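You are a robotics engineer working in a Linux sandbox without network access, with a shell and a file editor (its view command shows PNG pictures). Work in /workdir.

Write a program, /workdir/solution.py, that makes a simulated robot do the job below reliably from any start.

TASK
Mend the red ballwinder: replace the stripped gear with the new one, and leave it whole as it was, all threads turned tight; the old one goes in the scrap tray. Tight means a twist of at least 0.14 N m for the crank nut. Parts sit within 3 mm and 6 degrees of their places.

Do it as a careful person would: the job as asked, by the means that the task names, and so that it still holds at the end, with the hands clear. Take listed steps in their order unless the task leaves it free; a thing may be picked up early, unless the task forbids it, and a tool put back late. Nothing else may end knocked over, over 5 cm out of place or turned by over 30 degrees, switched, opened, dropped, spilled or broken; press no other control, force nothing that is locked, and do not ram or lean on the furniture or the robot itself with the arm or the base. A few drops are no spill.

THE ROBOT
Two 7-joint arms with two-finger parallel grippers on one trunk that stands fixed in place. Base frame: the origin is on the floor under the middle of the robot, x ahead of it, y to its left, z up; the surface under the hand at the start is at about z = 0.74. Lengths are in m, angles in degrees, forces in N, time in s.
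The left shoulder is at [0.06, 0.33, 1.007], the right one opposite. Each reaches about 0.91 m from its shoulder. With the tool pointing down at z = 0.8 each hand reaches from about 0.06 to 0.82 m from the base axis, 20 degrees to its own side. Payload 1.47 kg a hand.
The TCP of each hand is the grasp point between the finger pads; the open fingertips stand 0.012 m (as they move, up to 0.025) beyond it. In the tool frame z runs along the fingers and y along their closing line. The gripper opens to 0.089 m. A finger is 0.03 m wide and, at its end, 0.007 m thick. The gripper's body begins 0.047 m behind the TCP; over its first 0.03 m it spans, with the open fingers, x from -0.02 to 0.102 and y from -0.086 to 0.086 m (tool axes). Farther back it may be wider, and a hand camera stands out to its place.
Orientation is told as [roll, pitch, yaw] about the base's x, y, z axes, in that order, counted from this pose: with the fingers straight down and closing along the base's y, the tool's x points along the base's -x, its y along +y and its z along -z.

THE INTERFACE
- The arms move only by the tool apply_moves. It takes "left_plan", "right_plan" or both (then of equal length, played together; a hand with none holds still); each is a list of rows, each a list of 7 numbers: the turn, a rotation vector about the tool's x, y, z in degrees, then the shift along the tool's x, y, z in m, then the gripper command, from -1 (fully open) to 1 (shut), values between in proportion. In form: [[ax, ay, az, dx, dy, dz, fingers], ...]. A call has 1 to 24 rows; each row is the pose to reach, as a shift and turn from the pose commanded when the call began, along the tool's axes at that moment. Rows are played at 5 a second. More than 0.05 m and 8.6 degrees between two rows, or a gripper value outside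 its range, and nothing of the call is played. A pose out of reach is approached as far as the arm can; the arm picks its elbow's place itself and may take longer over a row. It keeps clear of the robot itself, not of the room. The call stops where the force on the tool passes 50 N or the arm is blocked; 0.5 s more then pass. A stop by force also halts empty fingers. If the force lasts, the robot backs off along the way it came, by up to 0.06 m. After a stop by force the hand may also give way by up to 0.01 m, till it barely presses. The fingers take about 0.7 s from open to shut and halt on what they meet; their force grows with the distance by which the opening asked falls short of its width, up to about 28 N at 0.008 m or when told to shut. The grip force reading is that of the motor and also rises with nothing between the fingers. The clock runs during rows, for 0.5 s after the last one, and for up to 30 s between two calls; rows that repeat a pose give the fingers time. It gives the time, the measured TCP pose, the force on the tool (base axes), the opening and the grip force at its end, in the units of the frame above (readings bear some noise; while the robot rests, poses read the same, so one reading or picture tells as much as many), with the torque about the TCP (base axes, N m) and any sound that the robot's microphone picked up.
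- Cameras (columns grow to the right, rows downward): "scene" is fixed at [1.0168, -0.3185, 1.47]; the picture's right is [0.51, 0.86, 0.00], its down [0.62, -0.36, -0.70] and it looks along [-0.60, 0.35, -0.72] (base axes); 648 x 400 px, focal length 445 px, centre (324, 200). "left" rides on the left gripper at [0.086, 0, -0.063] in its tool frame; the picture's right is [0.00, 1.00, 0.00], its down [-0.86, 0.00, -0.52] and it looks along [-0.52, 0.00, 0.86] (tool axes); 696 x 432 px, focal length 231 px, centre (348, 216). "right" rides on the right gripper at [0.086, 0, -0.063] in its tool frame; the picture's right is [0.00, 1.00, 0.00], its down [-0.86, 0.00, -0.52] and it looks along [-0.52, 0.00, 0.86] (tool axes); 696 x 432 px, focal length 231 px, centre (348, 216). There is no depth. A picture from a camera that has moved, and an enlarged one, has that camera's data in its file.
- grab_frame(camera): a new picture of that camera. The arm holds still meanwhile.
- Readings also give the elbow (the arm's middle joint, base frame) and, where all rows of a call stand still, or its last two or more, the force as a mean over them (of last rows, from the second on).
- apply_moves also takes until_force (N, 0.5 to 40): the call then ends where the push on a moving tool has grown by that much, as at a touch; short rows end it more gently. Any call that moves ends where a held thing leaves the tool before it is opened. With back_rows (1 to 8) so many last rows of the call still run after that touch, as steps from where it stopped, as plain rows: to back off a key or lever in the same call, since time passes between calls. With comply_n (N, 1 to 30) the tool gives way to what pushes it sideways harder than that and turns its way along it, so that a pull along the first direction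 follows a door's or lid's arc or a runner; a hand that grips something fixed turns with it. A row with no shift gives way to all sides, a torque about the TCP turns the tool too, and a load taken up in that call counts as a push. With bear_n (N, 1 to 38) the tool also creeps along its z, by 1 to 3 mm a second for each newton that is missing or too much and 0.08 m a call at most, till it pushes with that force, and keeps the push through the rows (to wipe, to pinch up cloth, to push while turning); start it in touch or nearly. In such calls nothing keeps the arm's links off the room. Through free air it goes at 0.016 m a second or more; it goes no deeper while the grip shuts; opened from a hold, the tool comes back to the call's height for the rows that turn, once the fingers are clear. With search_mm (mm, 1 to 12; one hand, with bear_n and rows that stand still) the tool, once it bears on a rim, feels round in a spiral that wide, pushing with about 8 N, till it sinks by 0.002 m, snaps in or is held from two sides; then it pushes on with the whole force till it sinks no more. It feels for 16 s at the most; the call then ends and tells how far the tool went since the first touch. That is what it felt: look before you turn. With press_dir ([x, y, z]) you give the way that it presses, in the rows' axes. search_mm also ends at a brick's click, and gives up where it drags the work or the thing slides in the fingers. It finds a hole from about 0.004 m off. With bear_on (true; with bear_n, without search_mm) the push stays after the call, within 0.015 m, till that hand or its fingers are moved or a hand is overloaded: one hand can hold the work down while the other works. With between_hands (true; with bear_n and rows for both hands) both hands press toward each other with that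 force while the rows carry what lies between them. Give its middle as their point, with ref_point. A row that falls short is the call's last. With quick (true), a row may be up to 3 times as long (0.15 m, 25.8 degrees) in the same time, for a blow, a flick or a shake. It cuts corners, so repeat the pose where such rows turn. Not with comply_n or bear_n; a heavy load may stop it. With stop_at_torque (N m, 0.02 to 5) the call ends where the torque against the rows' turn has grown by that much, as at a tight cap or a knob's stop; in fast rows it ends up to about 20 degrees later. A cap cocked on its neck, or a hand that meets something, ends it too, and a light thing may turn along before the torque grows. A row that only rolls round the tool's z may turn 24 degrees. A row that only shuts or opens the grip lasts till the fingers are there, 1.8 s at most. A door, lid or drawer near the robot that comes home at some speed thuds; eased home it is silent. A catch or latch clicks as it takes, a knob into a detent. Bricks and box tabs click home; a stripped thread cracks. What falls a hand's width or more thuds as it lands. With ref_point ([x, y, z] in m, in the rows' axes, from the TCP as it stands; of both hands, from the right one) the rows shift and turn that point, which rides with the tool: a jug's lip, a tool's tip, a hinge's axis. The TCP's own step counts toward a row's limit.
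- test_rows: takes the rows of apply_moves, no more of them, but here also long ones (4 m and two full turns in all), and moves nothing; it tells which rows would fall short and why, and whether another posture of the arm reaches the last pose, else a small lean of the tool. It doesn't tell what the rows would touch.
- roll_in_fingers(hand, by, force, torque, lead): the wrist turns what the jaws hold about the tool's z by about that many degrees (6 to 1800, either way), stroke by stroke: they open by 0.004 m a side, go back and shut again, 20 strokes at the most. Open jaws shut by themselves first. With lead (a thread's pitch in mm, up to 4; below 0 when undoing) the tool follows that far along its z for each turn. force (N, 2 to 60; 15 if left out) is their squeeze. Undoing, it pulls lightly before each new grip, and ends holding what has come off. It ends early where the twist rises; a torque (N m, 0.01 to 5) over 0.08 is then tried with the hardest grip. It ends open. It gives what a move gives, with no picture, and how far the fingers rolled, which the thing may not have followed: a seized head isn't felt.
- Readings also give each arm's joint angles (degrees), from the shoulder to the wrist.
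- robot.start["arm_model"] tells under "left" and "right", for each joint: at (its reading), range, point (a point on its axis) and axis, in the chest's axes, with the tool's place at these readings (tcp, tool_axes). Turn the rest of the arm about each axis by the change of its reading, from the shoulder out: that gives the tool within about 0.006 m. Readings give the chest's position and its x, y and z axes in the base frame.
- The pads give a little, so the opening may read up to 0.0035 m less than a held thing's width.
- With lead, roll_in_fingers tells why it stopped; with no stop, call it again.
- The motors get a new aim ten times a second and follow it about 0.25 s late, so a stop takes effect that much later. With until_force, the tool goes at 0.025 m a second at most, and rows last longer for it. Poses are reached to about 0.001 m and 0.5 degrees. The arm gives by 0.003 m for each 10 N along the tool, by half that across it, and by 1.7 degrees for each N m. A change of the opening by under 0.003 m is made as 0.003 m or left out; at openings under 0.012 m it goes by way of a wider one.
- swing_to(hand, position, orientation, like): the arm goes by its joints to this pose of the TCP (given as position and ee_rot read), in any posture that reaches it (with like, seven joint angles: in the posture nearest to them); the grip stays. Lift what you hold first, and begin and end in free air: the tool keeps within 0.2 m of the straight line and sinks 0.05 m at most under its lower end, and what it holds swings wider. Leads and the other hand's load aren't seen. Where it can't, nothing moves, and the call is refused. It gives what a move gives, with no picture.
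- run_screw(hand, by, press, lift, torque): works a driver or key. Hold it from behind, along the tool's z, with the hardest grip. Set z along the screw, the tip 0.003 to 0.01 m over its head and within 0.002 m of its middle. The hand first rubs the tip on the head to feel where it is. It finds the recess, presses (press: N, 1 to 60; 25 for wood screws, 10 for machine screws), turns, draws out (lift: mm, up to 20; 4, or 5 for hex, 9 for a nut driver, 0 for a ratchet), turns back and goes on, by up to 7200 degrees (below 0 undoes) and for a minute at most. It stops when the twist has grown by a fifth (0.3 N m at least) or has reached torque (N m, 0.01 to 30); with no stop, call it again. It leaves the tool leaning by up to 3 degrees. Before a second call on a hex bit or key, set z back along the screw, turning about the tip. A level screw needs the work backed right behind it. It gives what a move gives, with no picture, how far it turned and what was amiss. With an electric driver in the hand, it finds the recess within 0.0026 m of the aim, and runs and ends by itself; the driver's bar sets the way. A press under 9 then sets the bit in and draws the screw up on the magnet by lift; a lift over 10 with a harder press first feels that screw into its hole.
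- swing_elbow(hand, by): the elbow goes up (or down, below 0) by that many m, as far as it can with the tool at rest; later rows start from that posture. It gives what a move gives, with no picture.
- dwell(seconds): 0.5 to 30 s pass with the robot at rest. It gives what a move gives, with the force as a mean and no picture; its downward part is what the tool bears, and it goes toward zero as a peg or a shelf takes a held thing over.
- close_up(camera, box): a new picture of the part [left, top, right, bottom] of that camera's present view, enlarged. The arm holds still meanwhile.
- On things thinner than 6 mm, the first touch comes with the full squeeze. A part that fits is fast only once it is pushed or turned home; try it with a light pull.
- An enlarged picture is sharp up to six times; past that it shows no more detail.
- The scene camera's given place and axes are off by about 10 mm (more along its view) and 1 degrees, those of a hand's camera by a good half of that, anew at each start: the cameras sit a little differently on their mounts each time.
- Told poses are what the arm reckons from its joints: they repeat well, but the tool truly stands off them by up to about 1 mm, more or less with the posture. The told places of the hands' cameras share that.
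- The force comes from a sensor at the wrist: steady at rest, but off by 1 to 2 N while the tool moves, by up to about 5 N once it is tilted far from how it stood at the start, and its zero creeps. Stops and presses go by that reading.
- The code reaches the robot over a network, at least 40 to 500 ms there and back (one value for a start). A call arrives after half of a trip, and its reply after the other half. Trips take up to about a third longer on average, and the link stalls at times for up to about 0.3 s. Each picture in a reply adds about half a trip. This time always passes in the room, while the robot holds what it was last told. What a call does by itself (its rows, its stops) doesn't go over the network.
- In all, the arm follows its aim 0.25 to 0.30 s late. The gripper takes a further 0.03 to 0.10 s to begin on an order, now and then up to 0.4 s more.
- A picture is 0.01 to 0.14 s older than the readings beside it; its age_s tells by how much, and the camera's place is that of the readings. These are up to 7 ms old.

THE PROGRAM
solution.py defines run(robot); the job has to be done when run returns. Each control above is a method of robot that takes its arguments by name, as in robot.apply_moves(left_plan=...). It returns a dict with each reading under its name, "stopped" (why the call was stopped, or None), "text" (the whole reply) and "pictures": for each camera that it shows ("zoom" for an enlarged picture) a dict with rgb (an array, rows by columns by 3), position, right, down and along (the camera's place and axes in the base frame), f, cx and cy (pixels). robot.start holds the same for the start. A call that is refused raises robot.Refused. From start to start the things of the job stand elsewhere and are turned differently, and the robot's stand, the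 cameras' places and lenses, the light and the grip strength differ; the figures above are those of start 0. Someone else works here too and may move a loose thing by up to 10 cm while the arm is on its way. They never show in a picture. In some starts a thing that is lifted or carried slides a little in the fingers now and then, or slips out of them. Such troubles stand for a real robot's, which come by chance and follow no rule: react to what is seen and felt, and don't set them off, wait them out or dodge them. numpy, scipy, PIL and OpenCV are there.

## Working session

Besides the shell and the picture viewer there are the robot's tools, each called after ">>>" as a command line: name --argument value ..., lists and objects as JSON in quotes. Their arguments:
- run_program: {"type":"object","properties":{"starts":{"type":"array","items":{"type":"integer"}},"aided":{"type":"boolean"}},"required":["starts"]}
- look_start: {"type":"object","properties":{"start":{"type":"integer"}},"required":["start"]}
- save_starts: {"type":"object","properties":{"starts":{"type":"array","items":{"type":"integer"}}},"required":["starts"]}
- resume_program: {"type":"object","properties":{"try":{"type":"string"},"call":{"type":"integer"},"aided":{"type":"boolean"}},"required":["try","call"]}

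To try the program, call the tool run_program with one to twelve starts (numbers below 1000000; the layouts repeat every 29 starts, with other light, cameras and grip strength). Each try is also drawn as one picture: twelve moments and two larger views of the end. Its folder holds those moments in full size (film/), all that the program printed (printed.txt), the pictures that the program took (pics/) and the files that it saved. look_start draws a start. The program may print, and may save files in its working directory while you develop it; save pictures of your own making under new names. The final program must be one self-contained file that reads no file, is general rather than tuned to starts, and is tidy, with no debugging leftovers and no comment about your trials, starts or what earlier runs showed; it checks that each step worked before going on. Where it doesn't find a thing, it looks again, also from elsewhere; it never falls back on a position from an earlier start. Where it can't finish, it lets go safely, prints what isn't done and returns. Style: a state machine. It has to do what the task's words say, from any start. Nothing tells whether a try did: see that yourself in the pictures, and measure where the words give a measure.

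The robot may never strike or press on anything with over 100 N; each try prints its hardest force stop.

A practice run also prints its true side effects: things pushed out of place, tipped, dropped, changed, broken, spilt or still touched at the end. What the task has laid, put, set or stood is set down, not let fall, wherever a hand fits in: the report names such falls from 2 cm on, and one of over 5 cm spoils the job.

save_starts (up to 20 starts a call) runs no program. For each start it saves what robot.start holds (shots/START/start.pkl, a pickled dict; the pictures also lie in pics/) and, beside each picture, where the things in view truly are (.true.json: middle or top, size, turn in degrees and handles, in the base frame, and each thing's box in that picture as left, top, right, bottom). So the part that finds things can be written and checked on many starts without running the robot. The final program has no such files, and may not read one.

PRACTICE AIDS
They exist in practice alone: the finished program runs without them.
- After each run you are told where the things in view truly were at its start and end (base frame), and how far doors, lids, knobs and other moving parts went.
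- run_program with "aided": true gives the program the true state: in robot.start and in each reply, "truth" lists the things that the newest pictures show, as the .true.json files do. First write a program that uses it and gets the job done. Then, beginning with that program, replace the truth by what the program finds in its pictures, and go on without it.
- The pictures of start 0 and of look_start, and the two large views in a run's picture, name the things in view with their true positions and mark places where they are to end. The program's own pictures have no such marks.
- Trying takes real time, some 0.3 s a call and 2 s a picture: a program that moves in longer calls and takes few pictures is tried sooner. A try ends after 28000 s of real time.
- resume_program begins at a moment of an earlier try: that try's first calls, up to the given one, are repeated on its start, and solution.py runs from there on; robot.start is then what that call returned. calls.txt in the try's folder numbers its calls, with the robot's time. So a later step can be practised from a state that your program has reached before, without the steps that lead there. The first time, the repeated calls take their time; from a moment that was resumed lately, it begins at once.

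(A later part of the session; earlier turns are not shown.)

```bash
cd /workdir && cat src/e_job.py
```

```text
# ---------------------------------------------------------------- hands and eyes at the bench

SURVEY_PLACES = ((0.50, 0.17), (0.55, 0.40), (0.40, 0.05), (0.62, 0.20))
SURVEY_HEIGHT = 1.02
SWING_HEIGHT = 0.96
SIDE_ROOM = 0.012
HOVER = 0.05


class Worker:
    """Moves the hands about the bench and finds things on it. One hand works at a time."""

    def __init__(self, robot):
        link = Link(robot)
        self.arms = [Arm(link, "left"), Arm(link, "right")]
        self.bench = Bench()
        self.arms_out = list(self.arms)
        self.part = None    # the name of the part in hand, or next to be taken
        self.held = None    # its pose in the hand's frame while it is held
        self.width = 0.0    # how wide it is where the fingers take it

    # -- moving

    def nearest_arms(self, point):
        return sorted(self.arms, key=lambda arm: np.linalg.norm(point - arm.shoulder))

    def withdraw(self, keep=None):
        """Takes the hands up and out of the way."""
        for arm in [arm for arm in self.arms_out if arm is not keep]:
            if arm.pose.p[2] < SWING_HEIGHT - 0.01:
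                self.travel(arm, self.overhead(arm, arm.pose))
            place = arm.shoulder + [0.32, 0.03 * arm.sign, 0.07]
            arm.swing(place, arm.outward(place) + 50 * arm.sign)
            self.arms_out.remove(arm)

    @staticmethod
    def overhead(arm, hand):
        """A level pose high over this one, drawn in as far as the reach asks."""
        yaw = arm.outward(hand.p) + np.clip(arm.wrist_angle(hand), 20, 340)
        return arm.drawn_in(Pose([*hand.p[:2], max(SWING_HEIGHT, hand.p[2])], turn(z=yaw)), 0.025)

    def go(self, arm, goal):
        """Makes this the working hand and takes it to goal."""
        self.withdraw(keep=arm)
        self.arm = arm
        if arm not in self.arms_out:
            self.arms_out.append(arm)
            above = self.overhead(arm, goal)
            arm.swing(above.p, above.yaw)
        self.travel(arm, goal)

    def outline(self, opening, held=None):
        """Points all over the gripper and the part in it, in the hand's frame."""
        body = hand_shape(round(opening, 3), True).surface
        return np.vstack([body, held @ KINDS[self.part].shape.surface]) if held else body

    def travel(self, arm, goal):
        """Goes over everything on the bench: high with an empty hand, low with a part."""
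        ground = Relief(self.bench.things(), 0.01)
        body = self.outline(arm.opening, self.held)
        way = (goal.p - arm.aim.p) * [1, 1, 0]
        floors = (0.0,) if np.linalg.norm(way) < 0.05 else (0.025,) if self.held else (0.125, 0.085, 0.035)
        for floor in floors:
            routes = [self.route(arm, goal, aside * heading(bearing(way) + 90), body, ground, TABLE + floor)
                      for aside in (0, 0.06, -0.06, 0.12, -0.12, 0.18, -0.18)]
            routes = [route for route in routes if route]
            if routes:
                return arm.move(*min(routes, key=self.route_cost), step=0.016 if self.held else 0.035)
        raise Setback(f"no clear way for the {arm.side} hand")

    @staticmethod
    def route_cost(route):
        steps = np.diff([pose.p for pose in route], axis=0)
        return np.linalg.norm(steps * [1, 1, 2], axis=1).sum()

    def route(self, arm, goal, aside, body, ground, floor):
        """A way that bulges to one side, rises once and sinks once; None if it leaves the arm's reach."""
        start = arm.aim
        line = [start, *arm.between(start, goal, 0.012 if aside.any() or self.held else 0.022, arm.roll_to(goal))]
        bulge = np.sin(np.linspace(0, np.pi, len(line)))
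        line = [pose.shifted(aside * k) for pose, k in zip(line, bulge)]
        lowest = []
        for pose in line:
            points = pose @ body
            lowest.append(pose.p[2] + max(0.004 - ground.headroom(points), floor - points[:, 2].min()))
        lowest = np.maximum(lowest, min(start.p[2], goal.p[2]))
        padded = np.pad(lowest, 1, "edge")
        lowest = np.max([padded[:-2], lowest, padded[2:]], axis=0)
        heights = np.minimum(np.maximum.accumulate(lowest), np.maximum.accumulate(lowest[::-1])[::-1])
        path = [Pose([*pose.p[:2], z], pose.R) for pose, z in zip(line, heights)]
        if all(arm.spare_reach(pose) > 0 for pose in path[1:-1] + path[:1] * (len(path) > 2) + path[-1:]):
            return [path[0], *path, path[-1], goal] if len(path) > 2 else [*path, goal]
        return None

    # -- seeing

    def in_the_way(self, without):
        things = self.bench.things(without)
        return things + [(KINDS[self.part].shape, self.arm.pose @ self.held)] if self.held else things

    def colour_share(self, view, name, pose):
        """How much of a thing in this pose shows the colour that it should."""
        kind, others = KINDS[name], [view.fingers, *self.in_the_way(self.bench.members(name))]
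        if name == "winder":
            others += [(shape, pose @ place) for shape, place in self.bench.group(name)]
        core = pose @ kind.shape.core
        shown = ~hidden(core, view.camera.p, others) & view.inside(view.project(core))
        return (view.has_tint(view.colours(core), kind.tint) & shown).sum() / max(shown.sum(), len(core) / 3)

    def credit(self, view, name, pose):
        """How believable it is, 0 to 1, that a thing lies like this: by its place and its colour."""
        if name == "winder":
            possible = not self.arm.calibrated or abs(pose.p[2] - TABLE) < 0.004
        else:
            possible = self.bench.has_room(name, pose)
        return possible * min(1.0, 0.8 + self.colour_share(view, name, pose) / 2)

    def recognise(self, view, name, near, thorough=False):
        """Fits a thing in a close-up, round the pose `near`; gives (match, pose)."""
        kind, group = KINDS[name], self.bench.group(name)
        others = self.in_the_way(self.bench.members(name))

        def best_of(guesses, slack):
            fits = [view.fit(group, guess, kind.spread, others, slack) for guess in guesses]
            return max(((m * self.credit(view, name, p) if m > 0.4 else 0, p) for m, p in fits), key=lambda f: f[0])

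        wide = max(3.5, kind.radius / MM / 9)
        match, pose = best_of([near, best_of([near], wide)[1]], 2.5)
        floor = TABLE if self.arm.calibrated else near.p[2]
        for rests, fineness, keep in ((kind.rests, 32, 3), (kind.leanings, 18, 16))[:1 + thorough]:
            if match < SURE_MATCH and rests:
                guesses = [pose]
                for ledge in LEDGES if name in PARTS else LEDGES[:1]:
                    centre = view.behind(near @ kind.middle, floor + ledge + kind.middle[2]) - kind.middle[2] * UP
                    found = view.search(group, kind.tint, rests, centre, 0.025, kind.radius / fineness)
                    guesses += distinct(found, keep, 0.006, 12)
                match, pose = best_of([pose, best_of(guesses, wide)[1]], 2)
        if kind.lookalikes:
            match, pose = best_of([pose @ Pose(R=turn(z=yaw)) for yaw in (0, *kind.lookalikes)], 1.5)
        lowest = (pose @ kind.shape.surface)[:, 2].min() - TABLE
        if name in PARTS and abs(lowest) < 0.003:
            pose = Pose(view.behind(pose.p, pose.p[2] - lowest), pose.R)
        return match, pose

    def see(self, name):
        """Measures a thing from where the hand is; gives the name of what isn't where it was, if any."""
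        name = "winder" if name in self.bench.stack else name
        kind, pose = KINDS[name], self.bench.pose[name]
        view = self.arm.view(pose @ kind.middle, kind.radius + 0.008)
        match, pose = self.recognise(view, name, pose)
        if match < GOOD_MATCH:
            return name
        self.bench.note(name, pose)
        return self.bench.stack[-1] if name == "winder" and not self.see_stack(view) else None

    def see_stack(self, view):
        """Measures the winder's fixed parts, then each loose one that shows."""
        bench = self.bench
        _, pose = view.fit([(KINDS["winder"].shape, Pose())], bench.pose["winder"],
                           (0.1, 0.1, 0.03, 0.01, 0.01, 0.1), self.in_the_way(["winder"]), 0.5)
        bench.pose["winder"] = pose
        for name in bench.stack[::-1][:2]:
            last, seat = bench.pose[name], bench.seat(name)
            guesses = [last, seat, last.shifted(0.002 * UP), last.shifted(-0.002 * UP)]
            if name == "crank":
                guesses += [seat @ Pose(R=turn(z=yaw)) @ Pose((0, 0.001, 0.0012), turn(x=6)) for yaw in (-4, 0, 4)]
            spread = KINDS[name].spread if name == bench.stack[-1] or name == "crank" else (0.1,) * 5 + (1,)
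            match, pose = view.best_fit(bench.group(name), guesses, spread, self.in_the_way([name]), 1.5)
            if match > GOOD_MATCH - 0.1:
                bench.note(name, pose)
            elif name == bench.stack[-1] and not self.held:
                return False
        return True

    def see_held(self):
        """Measures how the part lies in the fingers; False if it can't be made out."""
        arm, kind = self.arm, KINDS[self.part]
        self.check_grip()
        hand, group = arm.pose, self.bench.group(self.part)
        view = arm.view(hand @ self.held @ kind.middle, kind.radius + 0.004)
        pads = Pose((0.005 - fingertip(self.width)) * UP)

        def slid(xs, zs, pitches, yaws):
            return [hand @ pads @ Pose.step([x, 0, z, 0, pitch, 0]) @ pads.inverse @ self.held @ Pose(R=turn(z=yaw))
                    for x, z, pitch, yaw in itertools.product(xs, zs, pitches, yaws if kind.lookalikes else [0])]

        match, pose = view.best_fit(group, slid((0, -3, 3), (0, -3), (0, -7, 7), (0, -5, 5)), kind.spread)
        if match < SURE_MATCH:
            guesses = slid((0, -4, 4), (0, -3, -6, -9), (0, -8, 8, -16, 16, -25, 25), (0, -5, 5))
            match, pose = view.best_fit(group, [pose, *guesses], kind.spread)
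        if kind.lookalikes:
            twins = [pose @ Pose(R=turn(z=yaw)) for yaw in (0, *kind.lookalikes)]
            match, pose = view.best_fit(group, twins, kind.spread, slack=1.5)
        if match > GOOD_MATCH:
            self.held = hand.inverse @ pose
        return match > GOOD_MATCH

    def still_holds(self):
        return -0.004 < self.arm.opening - self.width < 0.003

    def check_grip(self):
        if not self.still_holds():
            raise Setback(f"the {self.part} slipped out of the fingers")

    def lookout(self, name, near):
        """A pose close to `near` from which the camera sees a thing past the part in hand."""
        arm, kind, bench = self.arm, KINDS[name], self.bench
        marks = bench.pose[name] @ kind.shape.points
        weights = np.exp(-np.linalg.norm(marks - near @ self.held.p, axis=1) / 0.025)
        ground, body = Relief(bench.things(), 0.005), self.outline(arm.opening, self.held)
        best, best_score = near, -np.inf
        for way, distance in itertools.product(range(0, 360, 45), (0.015, 0.03, 0.045, 0.06)):
            hand = near.shifted(distance * heading(near.yaw + way))
            if arm.spare_reach(hand) > 0.003 and ground.headroom(hand @ body) > 0.003:
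                camera = arm.camera(hand)
                x, y, z = (camera.inverse @ marks).T
                seen = (np.abs([x, y]).T * arm.focal < z[:, None] * PICTURE * 0.45).all(1)
                for shape, pose in [(hand_shape(round(arm.opening, 3), False), hand), *bench.things(),
                                    (KINDS[self.part].shape, hand @ self.held)]:
                    seen[seen] = ~shape.hides(pose.inverse @ marks[seen], pose.inverse @ camera.p)
                score = weights[seen].sum() / weights.sum() - 2 * distance
                if score > best_score:
                    best, best_score = hand, score
        return best

    def tray_or_board(self, view, near):
        match, board = self.recognise(view, "board", near)
        return "board" if match + 0.15 * shows_peg(view, board) > self.recognise(view, "tray", near)[0] else "tray"

    def likely_poses(self, name, around, half, view):
        """Where a wide picture suggests that a thing may be, the likeliest first."""
        bench, kind, group = self.bench, KINDS[name], self.bench.group(name)
        centre, cell = np.array([*around[:2], TABLE]), kind.radius / 22
        guesses = distinct(view.search(group, kind.tint, kind.rests, centre, half, cell), 8, 0.02)
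        middle = bench.pose["winder"] @ [0.03, 0, 0]
        if name in PARTS and np.linalg.norm(middle - centre) < half:
            for ledge in LEDGES[1:]:
                guesses += distinct(view.search(group, kind.tint, kind.rests, middle + ledge * UP, 0.1, cell), 3, 0.02)
            guesses += [bench.seat(name).shifted(height * UP) for height in (0, 0.007, 0.016)]
        fits = [view.fit(group, guess, kind.spread, slack=4) for guess in guesses]
        rated = [(match + 0.4 * self.colour_share(view, name, pose) + 0.2 * (self.credit(view, name, pose) > 0), pose)
                 for match, pose in fits]
        return distinct([pose for rating, pose in sorted(rated, key=lambda r: -r[0]) if rating > 0.6], 4, 0.02)

    def spot(self, name, around, half, view, thorough=False):
        """Searches a wide picture for a thing, and checks the likeliest places in close-ups."""
        kind, close_ups, best = KINDS[name], {}, (GOOD_MATCH + 0.05 * (name in PARTS), None)
        places = self.likely_poses(name, around, half, view)
        for leaning, place in itertools.product((False, True)[:1 + thorough], places):
            if place not in close_ups:
                close_ups[place] = self.arm.view(place @ kind.middle, kind.radius + 0.02)
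            close_up = close_ups[place]
            match, pose = self.recognise(close_up, name, place, leaning)
            if (match > best[0] and self.colour_share(close_up, name, pose) > 0.2
                    and (name not in ("tray", "board") or self.tray_or_board(close_up, pose) == name)):
                best = match, pose
            if best[1] and (best[0] > SURE_MATCH or name not in PARTS):
                break
        if best[1]:
            self.bench.note(name, best[1])
        return best[1] is not None

    def find(self, name, near=None, arms=None):
        """Looks for a thing round `near`, then over the whole table from several places."""
        arms = [self.arm] if self.held else arms or self.arms
        lookouts = []
        if near is not None:
            near = np.array([*near[:2], TABLE])
            arm = min(arms, key=lambda a: np.linalg.norm(near - a.shoulder) - 0.2 * (a in self.arms_out))
            angles = sorted((60, 180, 300), key=lambda angle: abs(angle - arm.wrist_angle(arm.pose)))
            hands = [arm.aim] * bool(self.held) + [arm.viewpoint(near, 0.22, angle) for angle in angles]
            lookouts += [(arm, hand, near, 0.22) for hand in hands]
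        for place, arm in itertools.product(SURVEY_PLACES, arms):
            hand = self.survey_pose(arm, place)
            lookouts.append((arm, hand, hand.p + [0.1, 0, 0], 0.3))
        for arm, hand, around, half in lookouts:
            self.go(arm, hand)
            if not self.held and arm.opening < 0.08:
                arm.set_opening(FULL_OPENING)
            if self.spot(name, around, half, arm.view(), thorough=near is not None and name in PARTS):
                return
        raise Setback(f"can't find the {name}")

    @staticmethod
    def survey_pose(arm, place):
        place = np.array([place[0], place[1] * arm.sign, SURVEY_HEIGHT])
        return Pose(place, turn(z=arm.outward(place) + 180 - 160 * arm.sign))

    def calibrate_camera(self, arm):
        """Finds how the camera truly sits on its hand, from four views of the winder."""
        bench, group, sightings = self.bench, self.bench.group("winder"), []
        middle = bench.pose["winder"] @ KINDS["winder"].middle
        aside = heading(arm.outward(middle) + 90)
        for angle, shift, distance in ((40, 0.04, 0.15), (130, -0.03, 0.125), (220, 0.03, 0.14), (310, -0.04, 0.125)):
            self.go(arm, arm.viewpoint(middle + shift * aside, distance, angle * arm.sign))
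            view = arm.view(middle, 0.075)
            match, pose = self.recognise(view, "winder", bench.pose["winder"])
            if match > GOOD_MATCH:
                sightings.append((view, *view.edges(group, view.fit(group, pose, LOOSE, slack=1)[1])[:2]))
        if len(sightings) < 3:
            raise Setback("the winder isn't where it was")
        mount, winder, error = solve_mount(sightings, bench.pose["winder"])
        if error > 0.8 * MM:
            raise Setback("the views of the winder don't agree")
        arm.mount, arm.calibrated = mount, True
        bench.note("winder", winder)
```

```bash
cd /workdir && cat src/f_run.py
```

```text
# ---------------------------------------------------------------- the job

PITCH = 1.25
TIGHT = 0.22
FIRST_STROKE = 192
ON_THE_AXIS = 1.2 * MM
MOST_SETBACKS = 20
MOST_STEPS = 250


class State(enum.Enum):
    START = enum.auto()
    SURVEY = enum.auto()
    SEARCH = enum.auto()
    CHOOSE = enum.auto()
    UNSCREW = enum.auto()
    PICK = enum.auto()
    PUT_DOWN = enum.auto()
    FIT = enum.auto()
    START_THREAD = enum.auto()
    TIGHTEN = enum.auto()
    INSPECT = enum.auto()
    RECOVER = enum.auto()
    GIVE_UP = enum.auto()
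    DONE = enum.auto()


class Job(Worker):
    """The state machine: each state is the method of its name and returns the next state."""

    def __init__(self, robot):
        super().__init__(robot)
        self.setbacks = 0
        self.target = None      # the hand pose that the present step aims for
        self.shunned = []       # those at which a step went wrong
        self.lost = {"new gear": None, "tray": None}    # things to look for, and where they were last

    def work(self):
        state = State.START
        for step in itertools.count():
            if state is State.DONE:
                return
            if step == MOST_STEPS:
                state = State.GIVE_UP
            try:
                state = getattr(self, state.name.lower())()
            except Setback as setback:
                print(f"{state.name}: {setback}")
                state = State.DONE if state is State.GIVE_UP else State.RECOVER

    # -- planning

    def destination(self):
        """Where the part goes next: the tray, the spindle or the table."""
        bench = self.bench
        below = [name for name in bench.stack if name != self.part]
        if self.part == "old gear":
            return "tray"
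        if below + [self.part] == FINISHED_STACK[:len(below) + 1] and all(map(bench.is_seated, below)):
            return "winder"
        return "table"

    def spots(self, destination):
        bench = self.bench
        if destination == "tray":
            return [bench.pose["tray"] @ [x, y, TRAY_FLOOR] for x in (0, -0.01, 0.01) for y in (0, -0.01, 0.01)]
        near = bench.pose["winder"].p * [1, 0.5, 1] - [0.13, 0, 0]
        spots = [spot for spot in bench.free_spots(self.part, near)
                 if all(arm.spare_reach(Pose(spot + 0.08 * UP)) > 0.02 for arm in self.arms)]
        return spots[:20] + spots[20:100:4]

    def setting(self, held):
        """The hand's lean that comes closest to turning the part upright, and the tilt that it leaves."""
        up = held.R @ KINDS[self.part].stable[0][2]
        pitch = np.clip(bearing([up[2], -up[0]]), -28, 55)
        roll = np.clip(np.degrees(np.arcsin(np.clip(up[1], -1, 1))), -20, 20)
        R = turn(x=roll) @ turn(y=pitch) if abs(up[1]) < 0.85 else turn()
        return R, np.degrees(np.arccos(np.clip(R[2] @ up, -1, 1)))

    def placements(self, destination, held, width, yaw):
        """Hand poses that put the part, held like this, where it goes; each with a cost."""
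        kind = KINDS[self.part]
        if destination == "winder":
            crooked = held.tilt > 3 or np.hypot(*held.p[:2]) > ON_THE_AXIS if self.part == "nut" else held.tilt > 25
            if crooked or width != kind.width:
                return []
            return [(self.bench.seat(self.part) @ Pose(R=turn(z=a)) @ held.inverse, 0) for a in kind.seat_yaws]
        R, tilt = self.setting(held)
        if destination == "tray" and tilt > 15:
            return []
        lowest = min((self.outline(opening, held) @ R[2]).min() for opening in (width, width + SIDE_ROOM))
        hand = Pose(-R @ (held @ kind.middle) * [1, 1, 0] - lowest * UP, R)
        return [(Pose(spot, turn(z=yaw + extra)) @ hand, rank / 10)
                for rank, spot in enumerate(self.spots(destination)) for extra in range(0, 360, 20)]

    def awkwardness(self, arm, hand, start):
        """The cost of a hand pose: its strain, the roll from `start`, and earlier setbacks there."""
        roll = abs(arm.wrist_angle(hand) - arm.wrist_angle(start)) if start else 200
        failures = sum(np.linalg.norm(hand.p - bad.p) < 0.012 and hand.gap(bad)[1] < 20 for bad in self.shunned)
        return arm.strain(hand) + roll / 200 + 3 * failures

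    def best_placement(self, arm, start, held, width, destination, ground):
        body = self.outline(width + SIDE_ROOM)
        stroke = FIRST_STROKE + 40 if (self.part, destination) == ("nut", "winder") else 0
        options = [(cost + self.awkwardness(arm, hand, start) + max(0, stroke - arm.wrist_angle(hand)) / 20, hand)
                   for hand, cost in self.placements(destination, held, width, start.yaw)]
        for cost, hand in sorted(options, key=lambda option: option[0]):
            if cost < np.inf and ground.headroom(hand @ body) > -0.5 * MM:
                return cost, hand
        return np.inf, None

    def plan_placement(self, destination):
        arm, ground = self.arm, Relief(self.bench.things(), 0.002)
        self.target = self.best_placement(arm, arm.pose, self.held, self.width, destination, ground)[1]
        return self.target

    def open_grips(self, grips, ground):
        """Those of the grips that a hand can get to, the cheapest first: (cost, arm, hand, held, width)."""
        kind, options = KINDS[self.part], []
        for (held, width, poorness), arm in itertools.product(grips, self.arms):
            hand = self.bench.pose[self.part] @ held.inverse
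            cost = poorness + self.awkwardness(arm, hand, arm.pose if arm in self.arms_out else None)
            lined_up = np.linalg.norm(hand @ (HOVER * UP) - arm.aim.p) < 0.01 and hand.gap(arm.aim)[1] < 14
            options.append((cost - 0.5 * lined_up, arm, hand, held, width))
        for cost, arm, hand, held, width in sorted(options, key=lambda option: option[0]):
            body = self.outline(width + SIDE_ROOM)
            if (cost < np.inf and kind.fits_between_fingers(held, width)
                    and (hand @ self.outline(width))[:, 2].min() > TABLE
                    and all(ground.headroom(hand @ (body + back * UP)) > 0 for back in (0, 0.015, 0.03, HOVER))):
                yield cost, arm, hand, held, width

    def plan_grip(self):
        """Picks the arm and the grip that serve to take the part and to put it where it goes, or else to right it."""
        kind, ground = KINDS[self.part], Relief(self.bench.things(without=[self.part]), 0.002)
        destination, best = self.destination(), (np.inf,)
        for cost, arm, hand, held, width in self.open_grips(kind.grips(), ground):
            if cost < best[0]:
                rest = 0 if destination == "table" else self.best_placement(arm, hand, held, width, destination, ground)[0]
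                best = min(best, (cost + min(rest, 20), arm, hand, held, width), key=lambda option: option[0])
        if best[0] > 2.5 and self.shunned or best[0] == np.inf:
            grips = [(held, width, poorness + max(0, self.setting(held)[1] - 15) / 4)
                     for held, width, poorness in kind.rough_grips(self.bench.pose[self.part])]
            cost, *rough = next(self.open_grips(grips, ground), (np.inf,))
            best = min(best, (cost + 2 + 20 * (destination != "table"), *rough), key=lambda option: option[0])
        if best[0] == np.inf:
            raise Setback(f"no way to grip the {self.part}")
        _, arm, self.target, held, self.width = best
        return arm, self.target, held

    # -- shared steps

    def look_at(self, name):
        """Measures a thing from where the hand is, and reports it lost if it isn't there."""
        missing = self.see(name)
        if missing:
            self.lost[missing] = self.bench.pose[missing].p
            if missing != "winder":
                self.bench.forget(missing)
            raise Setback(f"the {missing} isn't where it was")

    def straddle(self):
        """Brings open fingers down on both sides of the part; gives the planned grip."""
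        arm, hand, held = self.plan_grip()
        for _ in range(4):
            planned = hand
            self.go(arm, arm.drawn_in(planned @ Pose(HOVER * UP), 0.004))
            arm.set_opening(self.width + SIDE_ROOM)
            self.look_at(self.part)
            arm, hand, held = self.plan_grip()
            shift, angle = hand.gap(planned)
            if arm is self.arm and shift < 0.012 and angle < 20 and abs(arm.opening - self.width - SIDE_ROOM) < 0.004:
                break
        else:
            raise Setback(f"the {self.part} is somewhere else at each look")
        arm.move(hand @ Pose(0.03 * UP))
        if arm.feel(hand, 5, 0.003) and arm.pose.gap(hand)[0] > 0.002:
            raise Setback(f"the fingers met something on the way to the {self.part}")
        arm.settle(hand)
        return held

    def take(self, held):
        """Books the part as being in the hand, and draws it straight up until it is clear of everything."""
        arm, bench = self.arm, self.bench
        on_spindle, self.held = self.part in bench.stack, held
        bench.forget(self.part)
        if on_spindle:
            self.see_held()
        self.lift_clear()

    def lift_clear(self):
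        arm, winder = self.arm, self.bench.pose["winder"]
        goals = [arm.pose @ self.held]
        on_spindle = np.linalg.norm((goals[0].p - winder.p)[:2]) < 0.008 and goals[0].tilt < 25
        if self.part == "crank" and on_spindle:
            goals.append(Pose([*winder.p[:2], goals[0].p[2] + 0.004], turn(z=goals[0].yaw)))
        headroom = Relief(self.bench.things(), 0.01).headroom(goals[-1] @ KINDS[self.part].shape.surface)
        goals.append(goals[-1].shifted(max(0.008 - headroom, 0 if on_spindle else 0.022) * UP))
        for goal in goals[1:]:
            touched = arm.feel(goal @ self.held.inverse, 10, 0.004)
            self.check_grip()
            if touched:
                raise Setback(f"the {self.part} is caught on something")

    def release(self):
        """Opens the fingers, backs off and books the part as lying where they left it."""
        pose = self.arm.pose @ self.held
        self.arm.set_opening(self.width + SIDE_ROOM)
        self.held = None
        self.bench.note(self.part, pose)
        self.back_off()
        self.shunned.clear()

    def back_off(self):
        arm = self.arm
        arm.move(arm.aim @ Pose(0.025 * UP), arm.drawn_in(arm.aim @ Pose(HOVER * UP), 0.004), step=0.0125)

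    def lower(self, hand, near, beyond=0.003):
        """Lowers the held part, slowly for the last stretch; gives how far above `hand` it stopped."""
        arm = self.arm
        if not arm.feel(hand.shifted(near * UP), 4, 0.003):
            arm.feel(hand.shifted(-beyond * UP), 3, 0.001)
        self.check_grip()
        return arm.pose.p[2] - hand.p[2]

    def work_down(self, height):
        """Feels the held part past the spindle's edges until it is below this height."""
        def is_down():
            self.check_grip()
            return (self.arm.pose @ self.held).p[2] < height

        for remedy in [self.arm.feel_round] * 3 + [self.see_held]:
            if not is_down():
                remedy()
        if not is_down():
            raise Setback(f"the {self.part} doesn't go down on the spindle")

    def centre_on_nut(self):
        """Levels the open hand round the nut, on the spindle's axis."""
        self.look_at("winder")
        kind, winder = KINDS["nut"], self.bench.pose["winder"]
        height = self.bench.pose["nut"].p[2] + kind.tips[2] + fingertip(kind.width)
        hand = Pose([*winder.p[:2], height], turn(z=self.arm.pose.yaw))
        if np.linalg.norm((self.arm.pose.p - hand.p)[:2]) > 0.005:
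            raise Setback("the winder has moved under the hand")
        self.arm.settle(hand)

    def roll_nut(self, by, torque):
        """Turns the nut with the wrist and books how far it should have gone; gives the reason for a stop."""
        before = self.arm.pose.p[2]
        stopped = self.arm.roll(by=by, force=22, lead=float(np.copysign(PITCH, by)), torque=torque)
        self.bench.pose["nut"] = self.bench.pose["nut"].shifted((self.arm.pose.p[2] - before) * UP)
        return stopped

    def nut_is_fast(self):
        """Tries the nut with a light pull."""
        arm, before = self.arm, self.arm.pose
        arm.feel(before.shifted(0.006 * UP), 6, 0.0007)
        if arm.pose.p[2] > before.p[2] + 0.002:
            return False
        arm.move(before)
        return True

    def nut_height(self):
        return self.bench.off_seat("nut").p[2]

    # -- states

    def start(self):
        self.withdraw()
        return State.SURVEY

    def survey(self):
        """Calibrates each camera on the winder and looks over its side of the table."""
        bench = self.bench
        for arm in [arm for arm in self.arms if not arm.calibrated]:
            self.find("winder", bench.pose["winder"].p if bench.pose["winder"].p.any() else None, [arm])
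            self.calibrate_camera(arm)
            self.go(arm, self.survey_pose(arm, SURVEY_PLACES[0]))
            view = arm.view()
            bench.note_bare_table(view)
            for name in ("new gear", "board", "tray"):
                if name not in bench.pose and self.spot(name, arm.pose.p + [0.15, 0.12 * arm.sign, 0], 0.25, view):
                    self.lost.pop(name, None)
        return State.SEARCH

    def search(self):
        """Finds the things whose place isn't known."""
        for name, near in list(self.lost.items()):
            self.find(name, near)
            del self.lost[name]
        return State.CHOOSE

    def choose(self):
        """Decides on the next step from what is in the hand and on the spindle."""
        bench, stack = self.bench, self.bench.stack
        if self.held:
            return State.FIT if self.destination() == "winder" else State.PUT_DOWN
        astray = [name for name in PARTS if bench.is_astray(name)]
        if astray:
            self.part = astray[0]
            return State.PICK
        if stack != FINISHED_STACK[:len(stack)] or not all(map(bench.is_seated, stack)):
            self.part, bench.nut_is_tight = stack[-1], False
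            return State.UNSCREW if self.part == "nut" else State.PICK
        if not bench.is_scrapped():
            self.part = "old gear"
            return State.PICK
        if stack != FINISHED_STACK:
            self.part = FINISHED_STACK[len(stack)]
            return State.PICK
        if not bench.nut_is_tight:
            self.part = "nut"
            self.straddle()
            return State.TIGHTEN
        return State.INSPECT

    def unscrew(self):
        """Loosens the nut, runs it up its thread and lifts it off."""
        held = self.straddle()
        for most in (40, 800, 800, 800, 600, 400, 400, 400):
            self.centre_on_nut()
            left = (THREAD_LENGTH - self.nut_height()) / MM / PITCH * 360
            if left < 150:
                self.arm.set_opening(0)
                if not self.nut_is_fast():
                    break
            if "come off" in self.roll_nut(-float(np.clip(left + 300, 40, most)), 0.5):
                break
        else:
            raise Setback("the nut doesn't come off")
        self.take(held)
        return State.CHOOSE

    def pick(self):
        held = self.straddle()
        self.arm.set_opening(0)
        if not self.still_holds():
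            raise Setback(f"the fingers didn't close on the {self.part}")
        self.take(held)
        self.see_held()
        return State.CHOOSE

    def put_down(self, destination=None):
        """Sets the held part down in the tray or on a free spot of the table, as upright as the hand can."""
        destination = destination or self.destination()
        hand = self.plan_placement(destination)
        if hand and destination == "tray":
            self.go(self.arm, self.lookout("tray", hand.shifted(0.035 * UP)))
            self.look_at("tray")
        for _ in range(2):
            hand = self.plan_placement(destination) or self.plan_placement("table")
            if not hand:
                raise Setback(f"no room to put down the {self.part}")
            self.go(self.arm, hand.shifted(0.02 * UP))
            before = self.held
            if not self.see_held() or (np.array(before.gap(self.held)) < (0.002, 3)).all():
                break
        if self.lower(hand, 0.006, 0.008) > 0.006:
            self.bench.note_clutter(hand @ self.held @ KINDS[self.part].shape.surface)
        self.release()
        self.look_at(self.part)
        return State.CHOOSE

    def fit(self):
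        """Lowers the held part onto the spindle."""
        arm, kind = self.arm, KINDS[self.part]
        clear = (SPINDLE_TOP + 0.012 - kind.seat) * UP
        hand = self.plan_placement("winder") if len(self.shunned) < 2 else None
        if hand:
            self.go(arm, self.lookout("winder", hand.shifted(clear)))
            self.look_at("winder")
            if self.destination() != "winder":
                return State.CHOOSE
            planned, hand = hand, self.plan_placement("winder")
            if hand and planned.gap(hand)[0] > 0.02:
                return State.FIT
        if hand:
            self.go(arm, hand.shifted(clear))
            hand = self.plan_placement("winder") if self.see_held() else None
        if not hand:
            return self.put_down("table")
        self.go(arm, hand.shifted(clear))
        hand = hand.shifted(arm.home_in(hand.shifted((kind.entry + 0.002 - kind.seat) * UP), self.held.p))
        if self.part == "nut":
            hand = hand.shifted(THREAD_LENGTH * UP)
        self.lower(hand, 0.003)
        self.work_down((hand @ self.held).p[2] + (0.0012 if self.part == "nut" else 0.002))
        if self.part == "nut":
            return State.START_THREAD
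        self.release()
        self.look_at("winder")
        return State.CHOOSE

    def start_thread(self):
        """Turns the nut onto its thread without letting go, and tries it with a light pull."""
        arm, hand = self.arm, self.arm.pose
        axis = Pose(hand @ self.held.p)
        stroke = np.arange(TURN_STEP, np.clip(arm.wrist_angle(hand) - 25, 40, FIRST_STROKE) + 1, TURN_STEP)
        arm.play([axis @ Pose(-a / 360 * PITCH * MM * UP, turn(z=-a)) @ axis.inverse @ hand for a in stroke], bear_n=3)
        arm.aim = arm.pose
        if not self.nut_is_fast():
            raise Setback("the nut hasn't caught its thread")
        self.bench.note("nut", arm.pose @ self.held)
        self.held = None
        arm.set_opening(self.width + SIDE_ROOM)
        return State.TIGHTEN

    def tighten(self):
        """Runs the nut down its thread until the twist rises with the nut on its seat."""
        for _ in range(8):
            self.centre_on_nut()
            by = np.clip(self.nut_height() / MM / PITCH * 360 + 100, 140, 860)
            if "twist" in self.roll_nut(float(by), TIGHT):
                self.look_at("winder")
                self.bench.nut_is_tight = self.nut_height() < 0.0012
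                break
        self.back_off()
        return State.CHOOSE if self.bench.nut_is_tight else State.UNSCREW

    def inspect(self):
        """Looks at the finished winder and at the tray, then takes the hands away."""
        for name in ("winder", "tray"):
            middle = self.bench.pose[name] @ KINDS[name].middle
            arm = self.arm if self.arm.spare_reach(Pose(middle + 0.1 * UP)) > 0 else self.nearest_arms(middle)[0]
            self.go(arm, arm.viewpoint(middle, 0.13, np.clip(arm.wrist_angle(arm.pose), 40, 320)))
            self.look_at(name)
        self.look_at("old gear")
        if self.left_to_do():
            return State.CHOOSE
        self.withdraw()
        print("Done: the new gear is in, the nut is tight and the old gear is in the tray.")
        return State.DONE

    def recover(self):
        """Gets the hand clear and takes stock after a setback."""
        self.setbacks += 1
        if self.setbacks > MOST_SETBACKS:
            return State.GIVE_UP
        arm = self.arm
        if self.held and not self.still_holds():
            if arm.opening > 0.003:
                arm.feel(Pose([*arm.aim.p[:2], TABLE + 0.015], arm.aim.R), 3, 0.003)
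            self.lost[self.part], self.held = arm.pose @ self.held @ KINDS[self.part].middle, None
        elif self.target and not self.lost:
            self.shunned.append(self.target)
        self.target = None
        if self.held:
            self.lift_clear()
        elif arm.pose.p[2] < TABLE + 0.15:
            if arm.fingers == 1 and arm.opening > 0.003:
                arm.set_opening(arm.opening + SIDE_ROOM)
            clear = arm.aim @ Pose(0.02 * UP)
            arm.move(clear, arm.drawn_in(Pose([*clear.p[:2], TABLE + 0.17], clear.R), 0.004), step=0.012)
        return State.SURVEY

    def give_up(self):
        print("Not done:", "; ".join(self.left_to_do()) or "the last check")
        if self.held:
            self.put_down("table")
        self.withdraw()
        return State.DONE

    def left_to_do(self):
        bench = self.bench
        missing = [f"the {name} isn't fitted" for name in FINISHED_STACK
                   if name not in bench.stack or not bench.is_seated(name)]
        return missing + ["the nut isn't tight"] * (not bench.nut_is_tight) + [
            "the old gear isn't in the tray"] * (not bench.is_scrapped())


def run(robot):
    Job(robot).work()
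```

```bash
cd /workdir && cat dev/ed.py dev/trace.py dev/inject.py dev/e12.py dev/tv.py dev/sb.sh dev/lq.sh; ls runs | tail -30
```

```text
def sub(f,a,b):
    f='/workdir/src/'+{'a':'a_geo','b':'b_vis','c':'c_arm','d':'d_bench','e':'e_job','f':'f_run'}.get(f,f)+'.py'
    s=open(f).read(); assert s.count(a)==1,(f,s.count(a),a); open(f,'w').write(s.replace(a,b))
def between(f,a,b,new):
    """replaces from the start of a up to (not including) b"""
    f='/workdir/src/'+{'a':'a_geo','b':'b_vis','c':'c_arm','d':'d_bench','e':'e_job','f':'f_run'}.get(f,f)+'.py'
    s=open(f).read(); assert s.count(a)==1,(f,s.count(a),a); i=s.index(a); j=s.index(b,i+1) if b else len(s); open(f,'w').write(s[:i]+new+s[j:])


# ================= development trace (not part of the final program)
import pickle, time, traceback, builtins
_log = open('my_log.txt', 'w'); _n = [0]; _job = [None]
def _fmt(p):
    if p is None: return 'None'
    y, l = yaw_and_lean(p.R)
    return '[%.1f %.1f %.1f] yaw %.1f lean (%.1f %.1f)' % (*(p.p * 1000), y, l[0], l[1])
def L(*a):
    t = _job[0].arms[0].link.readings['time_s'] if _job[0] else 0
    _log.write('%7.1f ' % t + ' '.join(_fmt(x) if isinstance(x, Pose) else ('%.3f' % x if isinstance(x, (float, np.floating)) else str(x)) for x in a) + '\n'); _log.flush()
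def _wrap(cls, name, before=None, after=None):
    f = cls.__dict__[name]
    def g(self, *a, **k):
        if before: before(self, *a, **k)
        r = f(self, *a, **k)
        if after: after(self, r, *a, **k)
        return r
    setattr(cls, name, g)
def _save(self, v, *a):
    _n[0] += 1; v.tag = '%03d' % _n[0]; j = _job[0]
    P = dict(v.picture); rgb = P.pop('rgb'); cv2.imwrite('my_%s.jpg' % v.tag, rgb[:, :, ::-1], [cv2.IMWRITE_JPEG_QUALITY, 97])
    T = lambda p: None if p is None else (p.p, p.R)
    pickle.dump(dict(P=P, mount=T(self.mount), hand=T(self.pose), opening=self.opening, side=self.side, part=j.part, held=T(j.held), calibrated=self.calibrated, tint=self.table_tint, width=j.width, tight=j.bench.nut_is_tight,
                     poses={k: T(p) for k, p in j.bench.pose.items()}, stack=list(j.bench.stack), truth=_truth[0]), open('my_%s.pkl' % v.tag, 'wb'))
    L('   pic', v.tag, self.side, self.pose)
    for t in _truth[0] or []:
        if 'centre' in t and t.get('yaw') is not None and TRUTH_LOG: L('        true', t['name'], t['centre'], t.get('yaw'), t.get('tilt'))
TRUTH_LOG = False
_truth = [None]
_wrap(View, '__init__', after=lambda s, r, picture, *a: setattr(s, 'picture', picture))
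_wrap(Arm, 'view', after=_save)
def _call(self, r, control, **k):
    if 'truth' in r: _truth[0] = r['truth']
    if control in ('grab_frame', 'close_up'): return
    side = k.get('hand') or ('left' if 'left_plan' in k else 'right'); arm = _job[0].arms[side == 'right']
    extra = [x for x in r['text'].split('\n') if not x.startswith(('left', 'right', 'chest', 'time_s', 'truth'))]
    L('      ', control[:5], side[0], len(k.get(side + '_plan', [])), {a: b for a, b in k.items() if 'plan' not in a and a not in ('hand', 'like', 'position', 'orientation')} or '', arm.pose, 'w %.1f' % (arm.opening * 1000),
      'F', arm.reading('wrist_force'), 'Tz', arm.reading('wrist_torque')[2], 'q', [int(q) for q in arm.reading('joint angles')], ' | '.join(extra)[:170])
_wrap(Link, 'call', after=_call)
_wrap(Worker, 'recognise', after=lambda s, r, v, name, *a: L('   recognise', getattr(v, 'tag', ''), name, a[1:], float(r[0]), r[1]))
_wrap(Worker, 'see_held', after=lambda s, r: L('   held', r, s.part, s.held))
def _stack(s, r, v):
    L('   stack', r, s.bench.pose['winder'])
    for n in s.bench.stack[::-1][:2]: L('        ', n, s.bench.off_seat(n), s.bench.is_seated(n))
_wrap(Worker, 'see_stack', after=_stack)
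_wrap(Worker, 'calibrate_camera', after=lambda s, r, arm: L('   mount', arm.side, (arm.mount.p * 1000).round(2), turn_vector(arm.mount.R).round(2), s.bench.pose['winder']))
_sm = solve_mount
def solve_mount(*a):
    r = _sm(*a); L('   mount error mm', r[2] * 1000); return r
_bf = View.best_fit
def _best(self, group, guesses, *a, **k):
    r = _bf(self, group, guesses, *a, **k)
    nm = [n for n, kd in KINDS.items() if kd.shape is group[0][0]][-1]
    L('     fit', getattr(self, 'tag', ''), nm, len(guesses), r[0]); return r
View.best_fit = _best
_wrap(Job, 'plan_grip', after=lambda s, r, *a: L('   grip', r[0].side, r[1], 'held', r[2], 'w', s.width, '->', s.destination(), 'left %.0f' % s.setting(r[2])[1]))
for _s in State:
    if _s.name.lower() in Job.__dict__:
        _wrap(Job, _s.name.lower(), before=lambda s, *a, _s=_s: L('==', _s.name, s.part, s.bench.stack, 'real %.0f cpu %.0f' % (time.time() - _t0, time.process_time() - _c0)))
def print(*a):
    L('!!', *a); builtins.print('%.0f' % _job[0].arms[0].link.readings['time_s'], *a)
_t0, _c0 = time.time(), time.process_time()
def run(robot):
    _job[0] = Job(robot)
    try:
        _job[0].work()
    except Exception:
        L(traceback.format_exc()); builtins.print(traceback.format_exc()[-900:])
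    L('end real %.0f cpu %.0f' % (time.time() - _t0, time.process_time() - _c0))


# ================= injected drops (development only)
_drop = dict(left=None)
_play = Arm.play
def _play_drop(self, poses, **options):
    j = _job[0]
    if j.held is not None and _drop['left'] is not None and self.fingers > 0.9 and 'bear_n' not in options:
        last = self.aim
        for i, p in enumerate(poses):
            _drop['left'] -= np.linalg.norm(p.p - last.p); last = p
            if _drop['left'] <= 0 and i < 22:
                _drop['left'] = None; part = poses[:i + 2]
                f = 1 - 2 * (self.opening + 0.014) / FULL_OPENING
                moves = [self.aim.inverse @ q for q in part]
                rows = [[*(TOOL_DOWN @ turn_vector(m.R)).tolist(), *(TOOL_DOWN @ m.p).tolist(), 1.0 if k < max(0, i - 1) else f] for k, m in enumerate(moves)]
                self.link.call("apply_moves", **{f"{self.side}_plan": rows}); self.aim = part[-1]
                L('!! INJECTED DROP', j.part, self.pose @ j.held)
                _play(self, [self.aim])
                return 'the held thing left the tool' if self.opening < 0.003 else _play(self, poses[i + 2:], **options)
    return _play(self, poses, **options)
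Arm.play = _play_drop

_run0 = run
def run(robot):
    rng = np.random.default_rng(int(robot.start['pictures']['scene']['rgb'].sum() % 100000)); budget = [3]
    def arm_drop(s, *a):
        _drop['left'] = None
        if budget[0] and rng.random() < {'nut': .6, 'crank': .6}.get(s.part, .3):
            budget[0] -= 1; lift = SPINDLE_TOP + 0.008 - KINDS[s.part].seat if s.part in s.bench.stack else 0.05
            _drop['left'] = rng.uniform(lift, lift + 0.13)
    _wrap(Job, 'take', before=arm_drop)
    _wrap(Job, 'start_thread', before=lambda s: _drop.update(left=None))
    _run0(robot)
def print(*a):
    L('!!', *a)
    if str(a[0]).startswith(('Done', 'Not')): builtins.print(*a)
import sys,pickle,glob,time,json
sys.path.insert(0,'/workdir'); from mont import mont
exec(compile(''.join(open(f).read() for f in sorted(glob.glob('/workdir/src/*.py'))),'src','exec'))
np.set_printoptions(precision=4,suppress=True,linewidth=170)
def fmt(p):
    y,l=yaw_and_lean(p.R); return '[%.1f %.1f %.1f] yaw %.1f lean (%.1f %.1f)'%(*(p.p*1000),y,l[0],l[1])
def load(f,mount=Pose(),width=None,tool=None):
    P=pickle.load(open(f,'rb')); w=P.get('width',width or .0888)
    tool=Pose(P['tool'][0],P['tool'][1]@TOOL_DOWN) if 'tool' in P else tool or Pose([0,0,5])
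    v=View(P,mount,(hand_shape(round(w,3),False),tool)); v.P=P; v.name='/'.join(f.split('/')[-2:]).replace('my_','').replace('.pkl','')
    v.T={t['name']:t for t in (P.get('truth') or []) if 'centre' in t}
    return v
@functools.cache
def ref(run,side):
    for f in sorted(glob.glob('/workdir/runs/%s/my_*.pkl'%run)):
        if pickle.load(open(f,'rb'))['side']==side: return np.median(tint_of(cv2.imread(f[:-3]+'jpg')[30:260,150:550,::-1]),axis=(0,1))
def shot(run,n):
    """a picture saved by trace.py: (view, record, bench)"""
    f='/workdir/runs/%s/my_%03d'%(run,n); d=pickle.load(open(f+'.pkl','rb')); P=dict(d['P']); P['rgb']=cv2.imread(f+'.jpg')[:,:,::-1].copy()
    v=View(P,Pose(*d['mount']),(hand_shape(round(d['opening'],3),False),Pose(*d['hand'])),d['tint'] if 'tint' in d else ref(run,d['side'])); v.P=P; v.name='%s/%d'%(run,n)
    v.T={t['name']:t for t in (d.get('truth') or []) if 'centre' in t}
    b=Bench(); b.pose={k:Pose(*p) for k,p in d['poses'].items()}; b.stack=d['stack']
    return v,d,b
def draw(v,group,pose,others=(),sc=1,im=None,txt=''):
    if im is None: im=cv2.resize(v.P['rgb'][:,:,::-1].copy(),None,fx=sc,fy=sc,interpolation=cv2.INTER_CUBIC)
    X,u,n=v.edges(group,pose,others)
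    if len(X):
        off,w=v.nearest_edges(u,n,3)
        for q,o,ww in zip(u,off,w):
            cv2.circle(im,tuple(((q*sc-.5)*16).astype(int).tolist()),14,(0,255,0) if ww>.3 and abs(o)<1 else (255,0,255) if ww>.3 else (255,128,0),-1,cv2.LINE_AA,4)
    cv2.putText(im,v.name+' '+txt,(3,14),0,.5,(0,255,0),1)
    return im
class FakeArm: pass
def worker(run,n):
    v,d,b=shot(run,n); w=Job.__new__(Job); w.bench=b; w.part=d['part']; w.held=d['held'] and Pose(*d['held']); w.width=d.get('width',0)
    a=w.arm=FakeArm(); a.calibrated=d['calibrated']; a.pose=Pose(*d['hand']); a.opening=d['opening']; a.view=lambda *x: v
    b.nut_is_tight=d.get('tight',d['part'] is None)
    return w,v,d,b
#!/bin/bash
# the setbacks of a try
for d in /workdir/runs/$1_*; do echo -n "${d##*start}: "; grep '!!' $d/my_log.txt | grep -v 'Done:' | sed 's/ *\([0-9]*\)\.. !! /\1 /; s/INJECTED //; s/ \[.*//; s/the [a-z]* hand was stopped: //; s/stopped in row[^:]*: //; s/; the commanded.*//; s/the //g; s/held thing left tool/left/; s/isn.t where it was/gone/' | uniq -f1 -c | sed 's/^ *1 //; s/^ *\([0-9]*\) \([0-9]* \)/\1x \2/' | tr '\n' ';' | cut -c1-${2:-420}; echo; done | grep -v '^$'
#!/bin/bash
awk -v a=$2 -v b=$3 '$1>=a && $1<=b' /workdir/runs/$1/my_log.txt | grep -v '== SURVEY\|== CHOOSE\|== SEARCH\|== RECOVER\| fit [0-9]\| stack \| pic \|^ *[0-9.]* *\(crank\|guard\|old\|new\|nut\)' | sed 's/ Tz [-0-9.]*//; s/stopped in row/STOP/; s/ ([a-z]* hand): the force on the tool changed by.*//; s/; the commanded.*//; s/ real .*//; s/   */ /g; s/until_force/uf/; s/, .press_dir[^}]*//; s/lean //g; s/the [a-z]* tool went since the first touch//; s/, /,/g' | sed "${5:-s/ q \[[^]]*\]//}" | cut -c1-${4:-170}
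015_start7
015_start9
016_start16
016_start3
017_start101
017_start102
017_start103
017_start104
017_start105
017_start106
017_start107
017_start108
017_start109
017_start110
017_start111
017_start112
018_start16
019_start107
020_start0
020_start1
020_start10
020_start11
020_start12
020_start2
020_start4
020_start5
020_start6
020_start7
020_start8
020_start9
```

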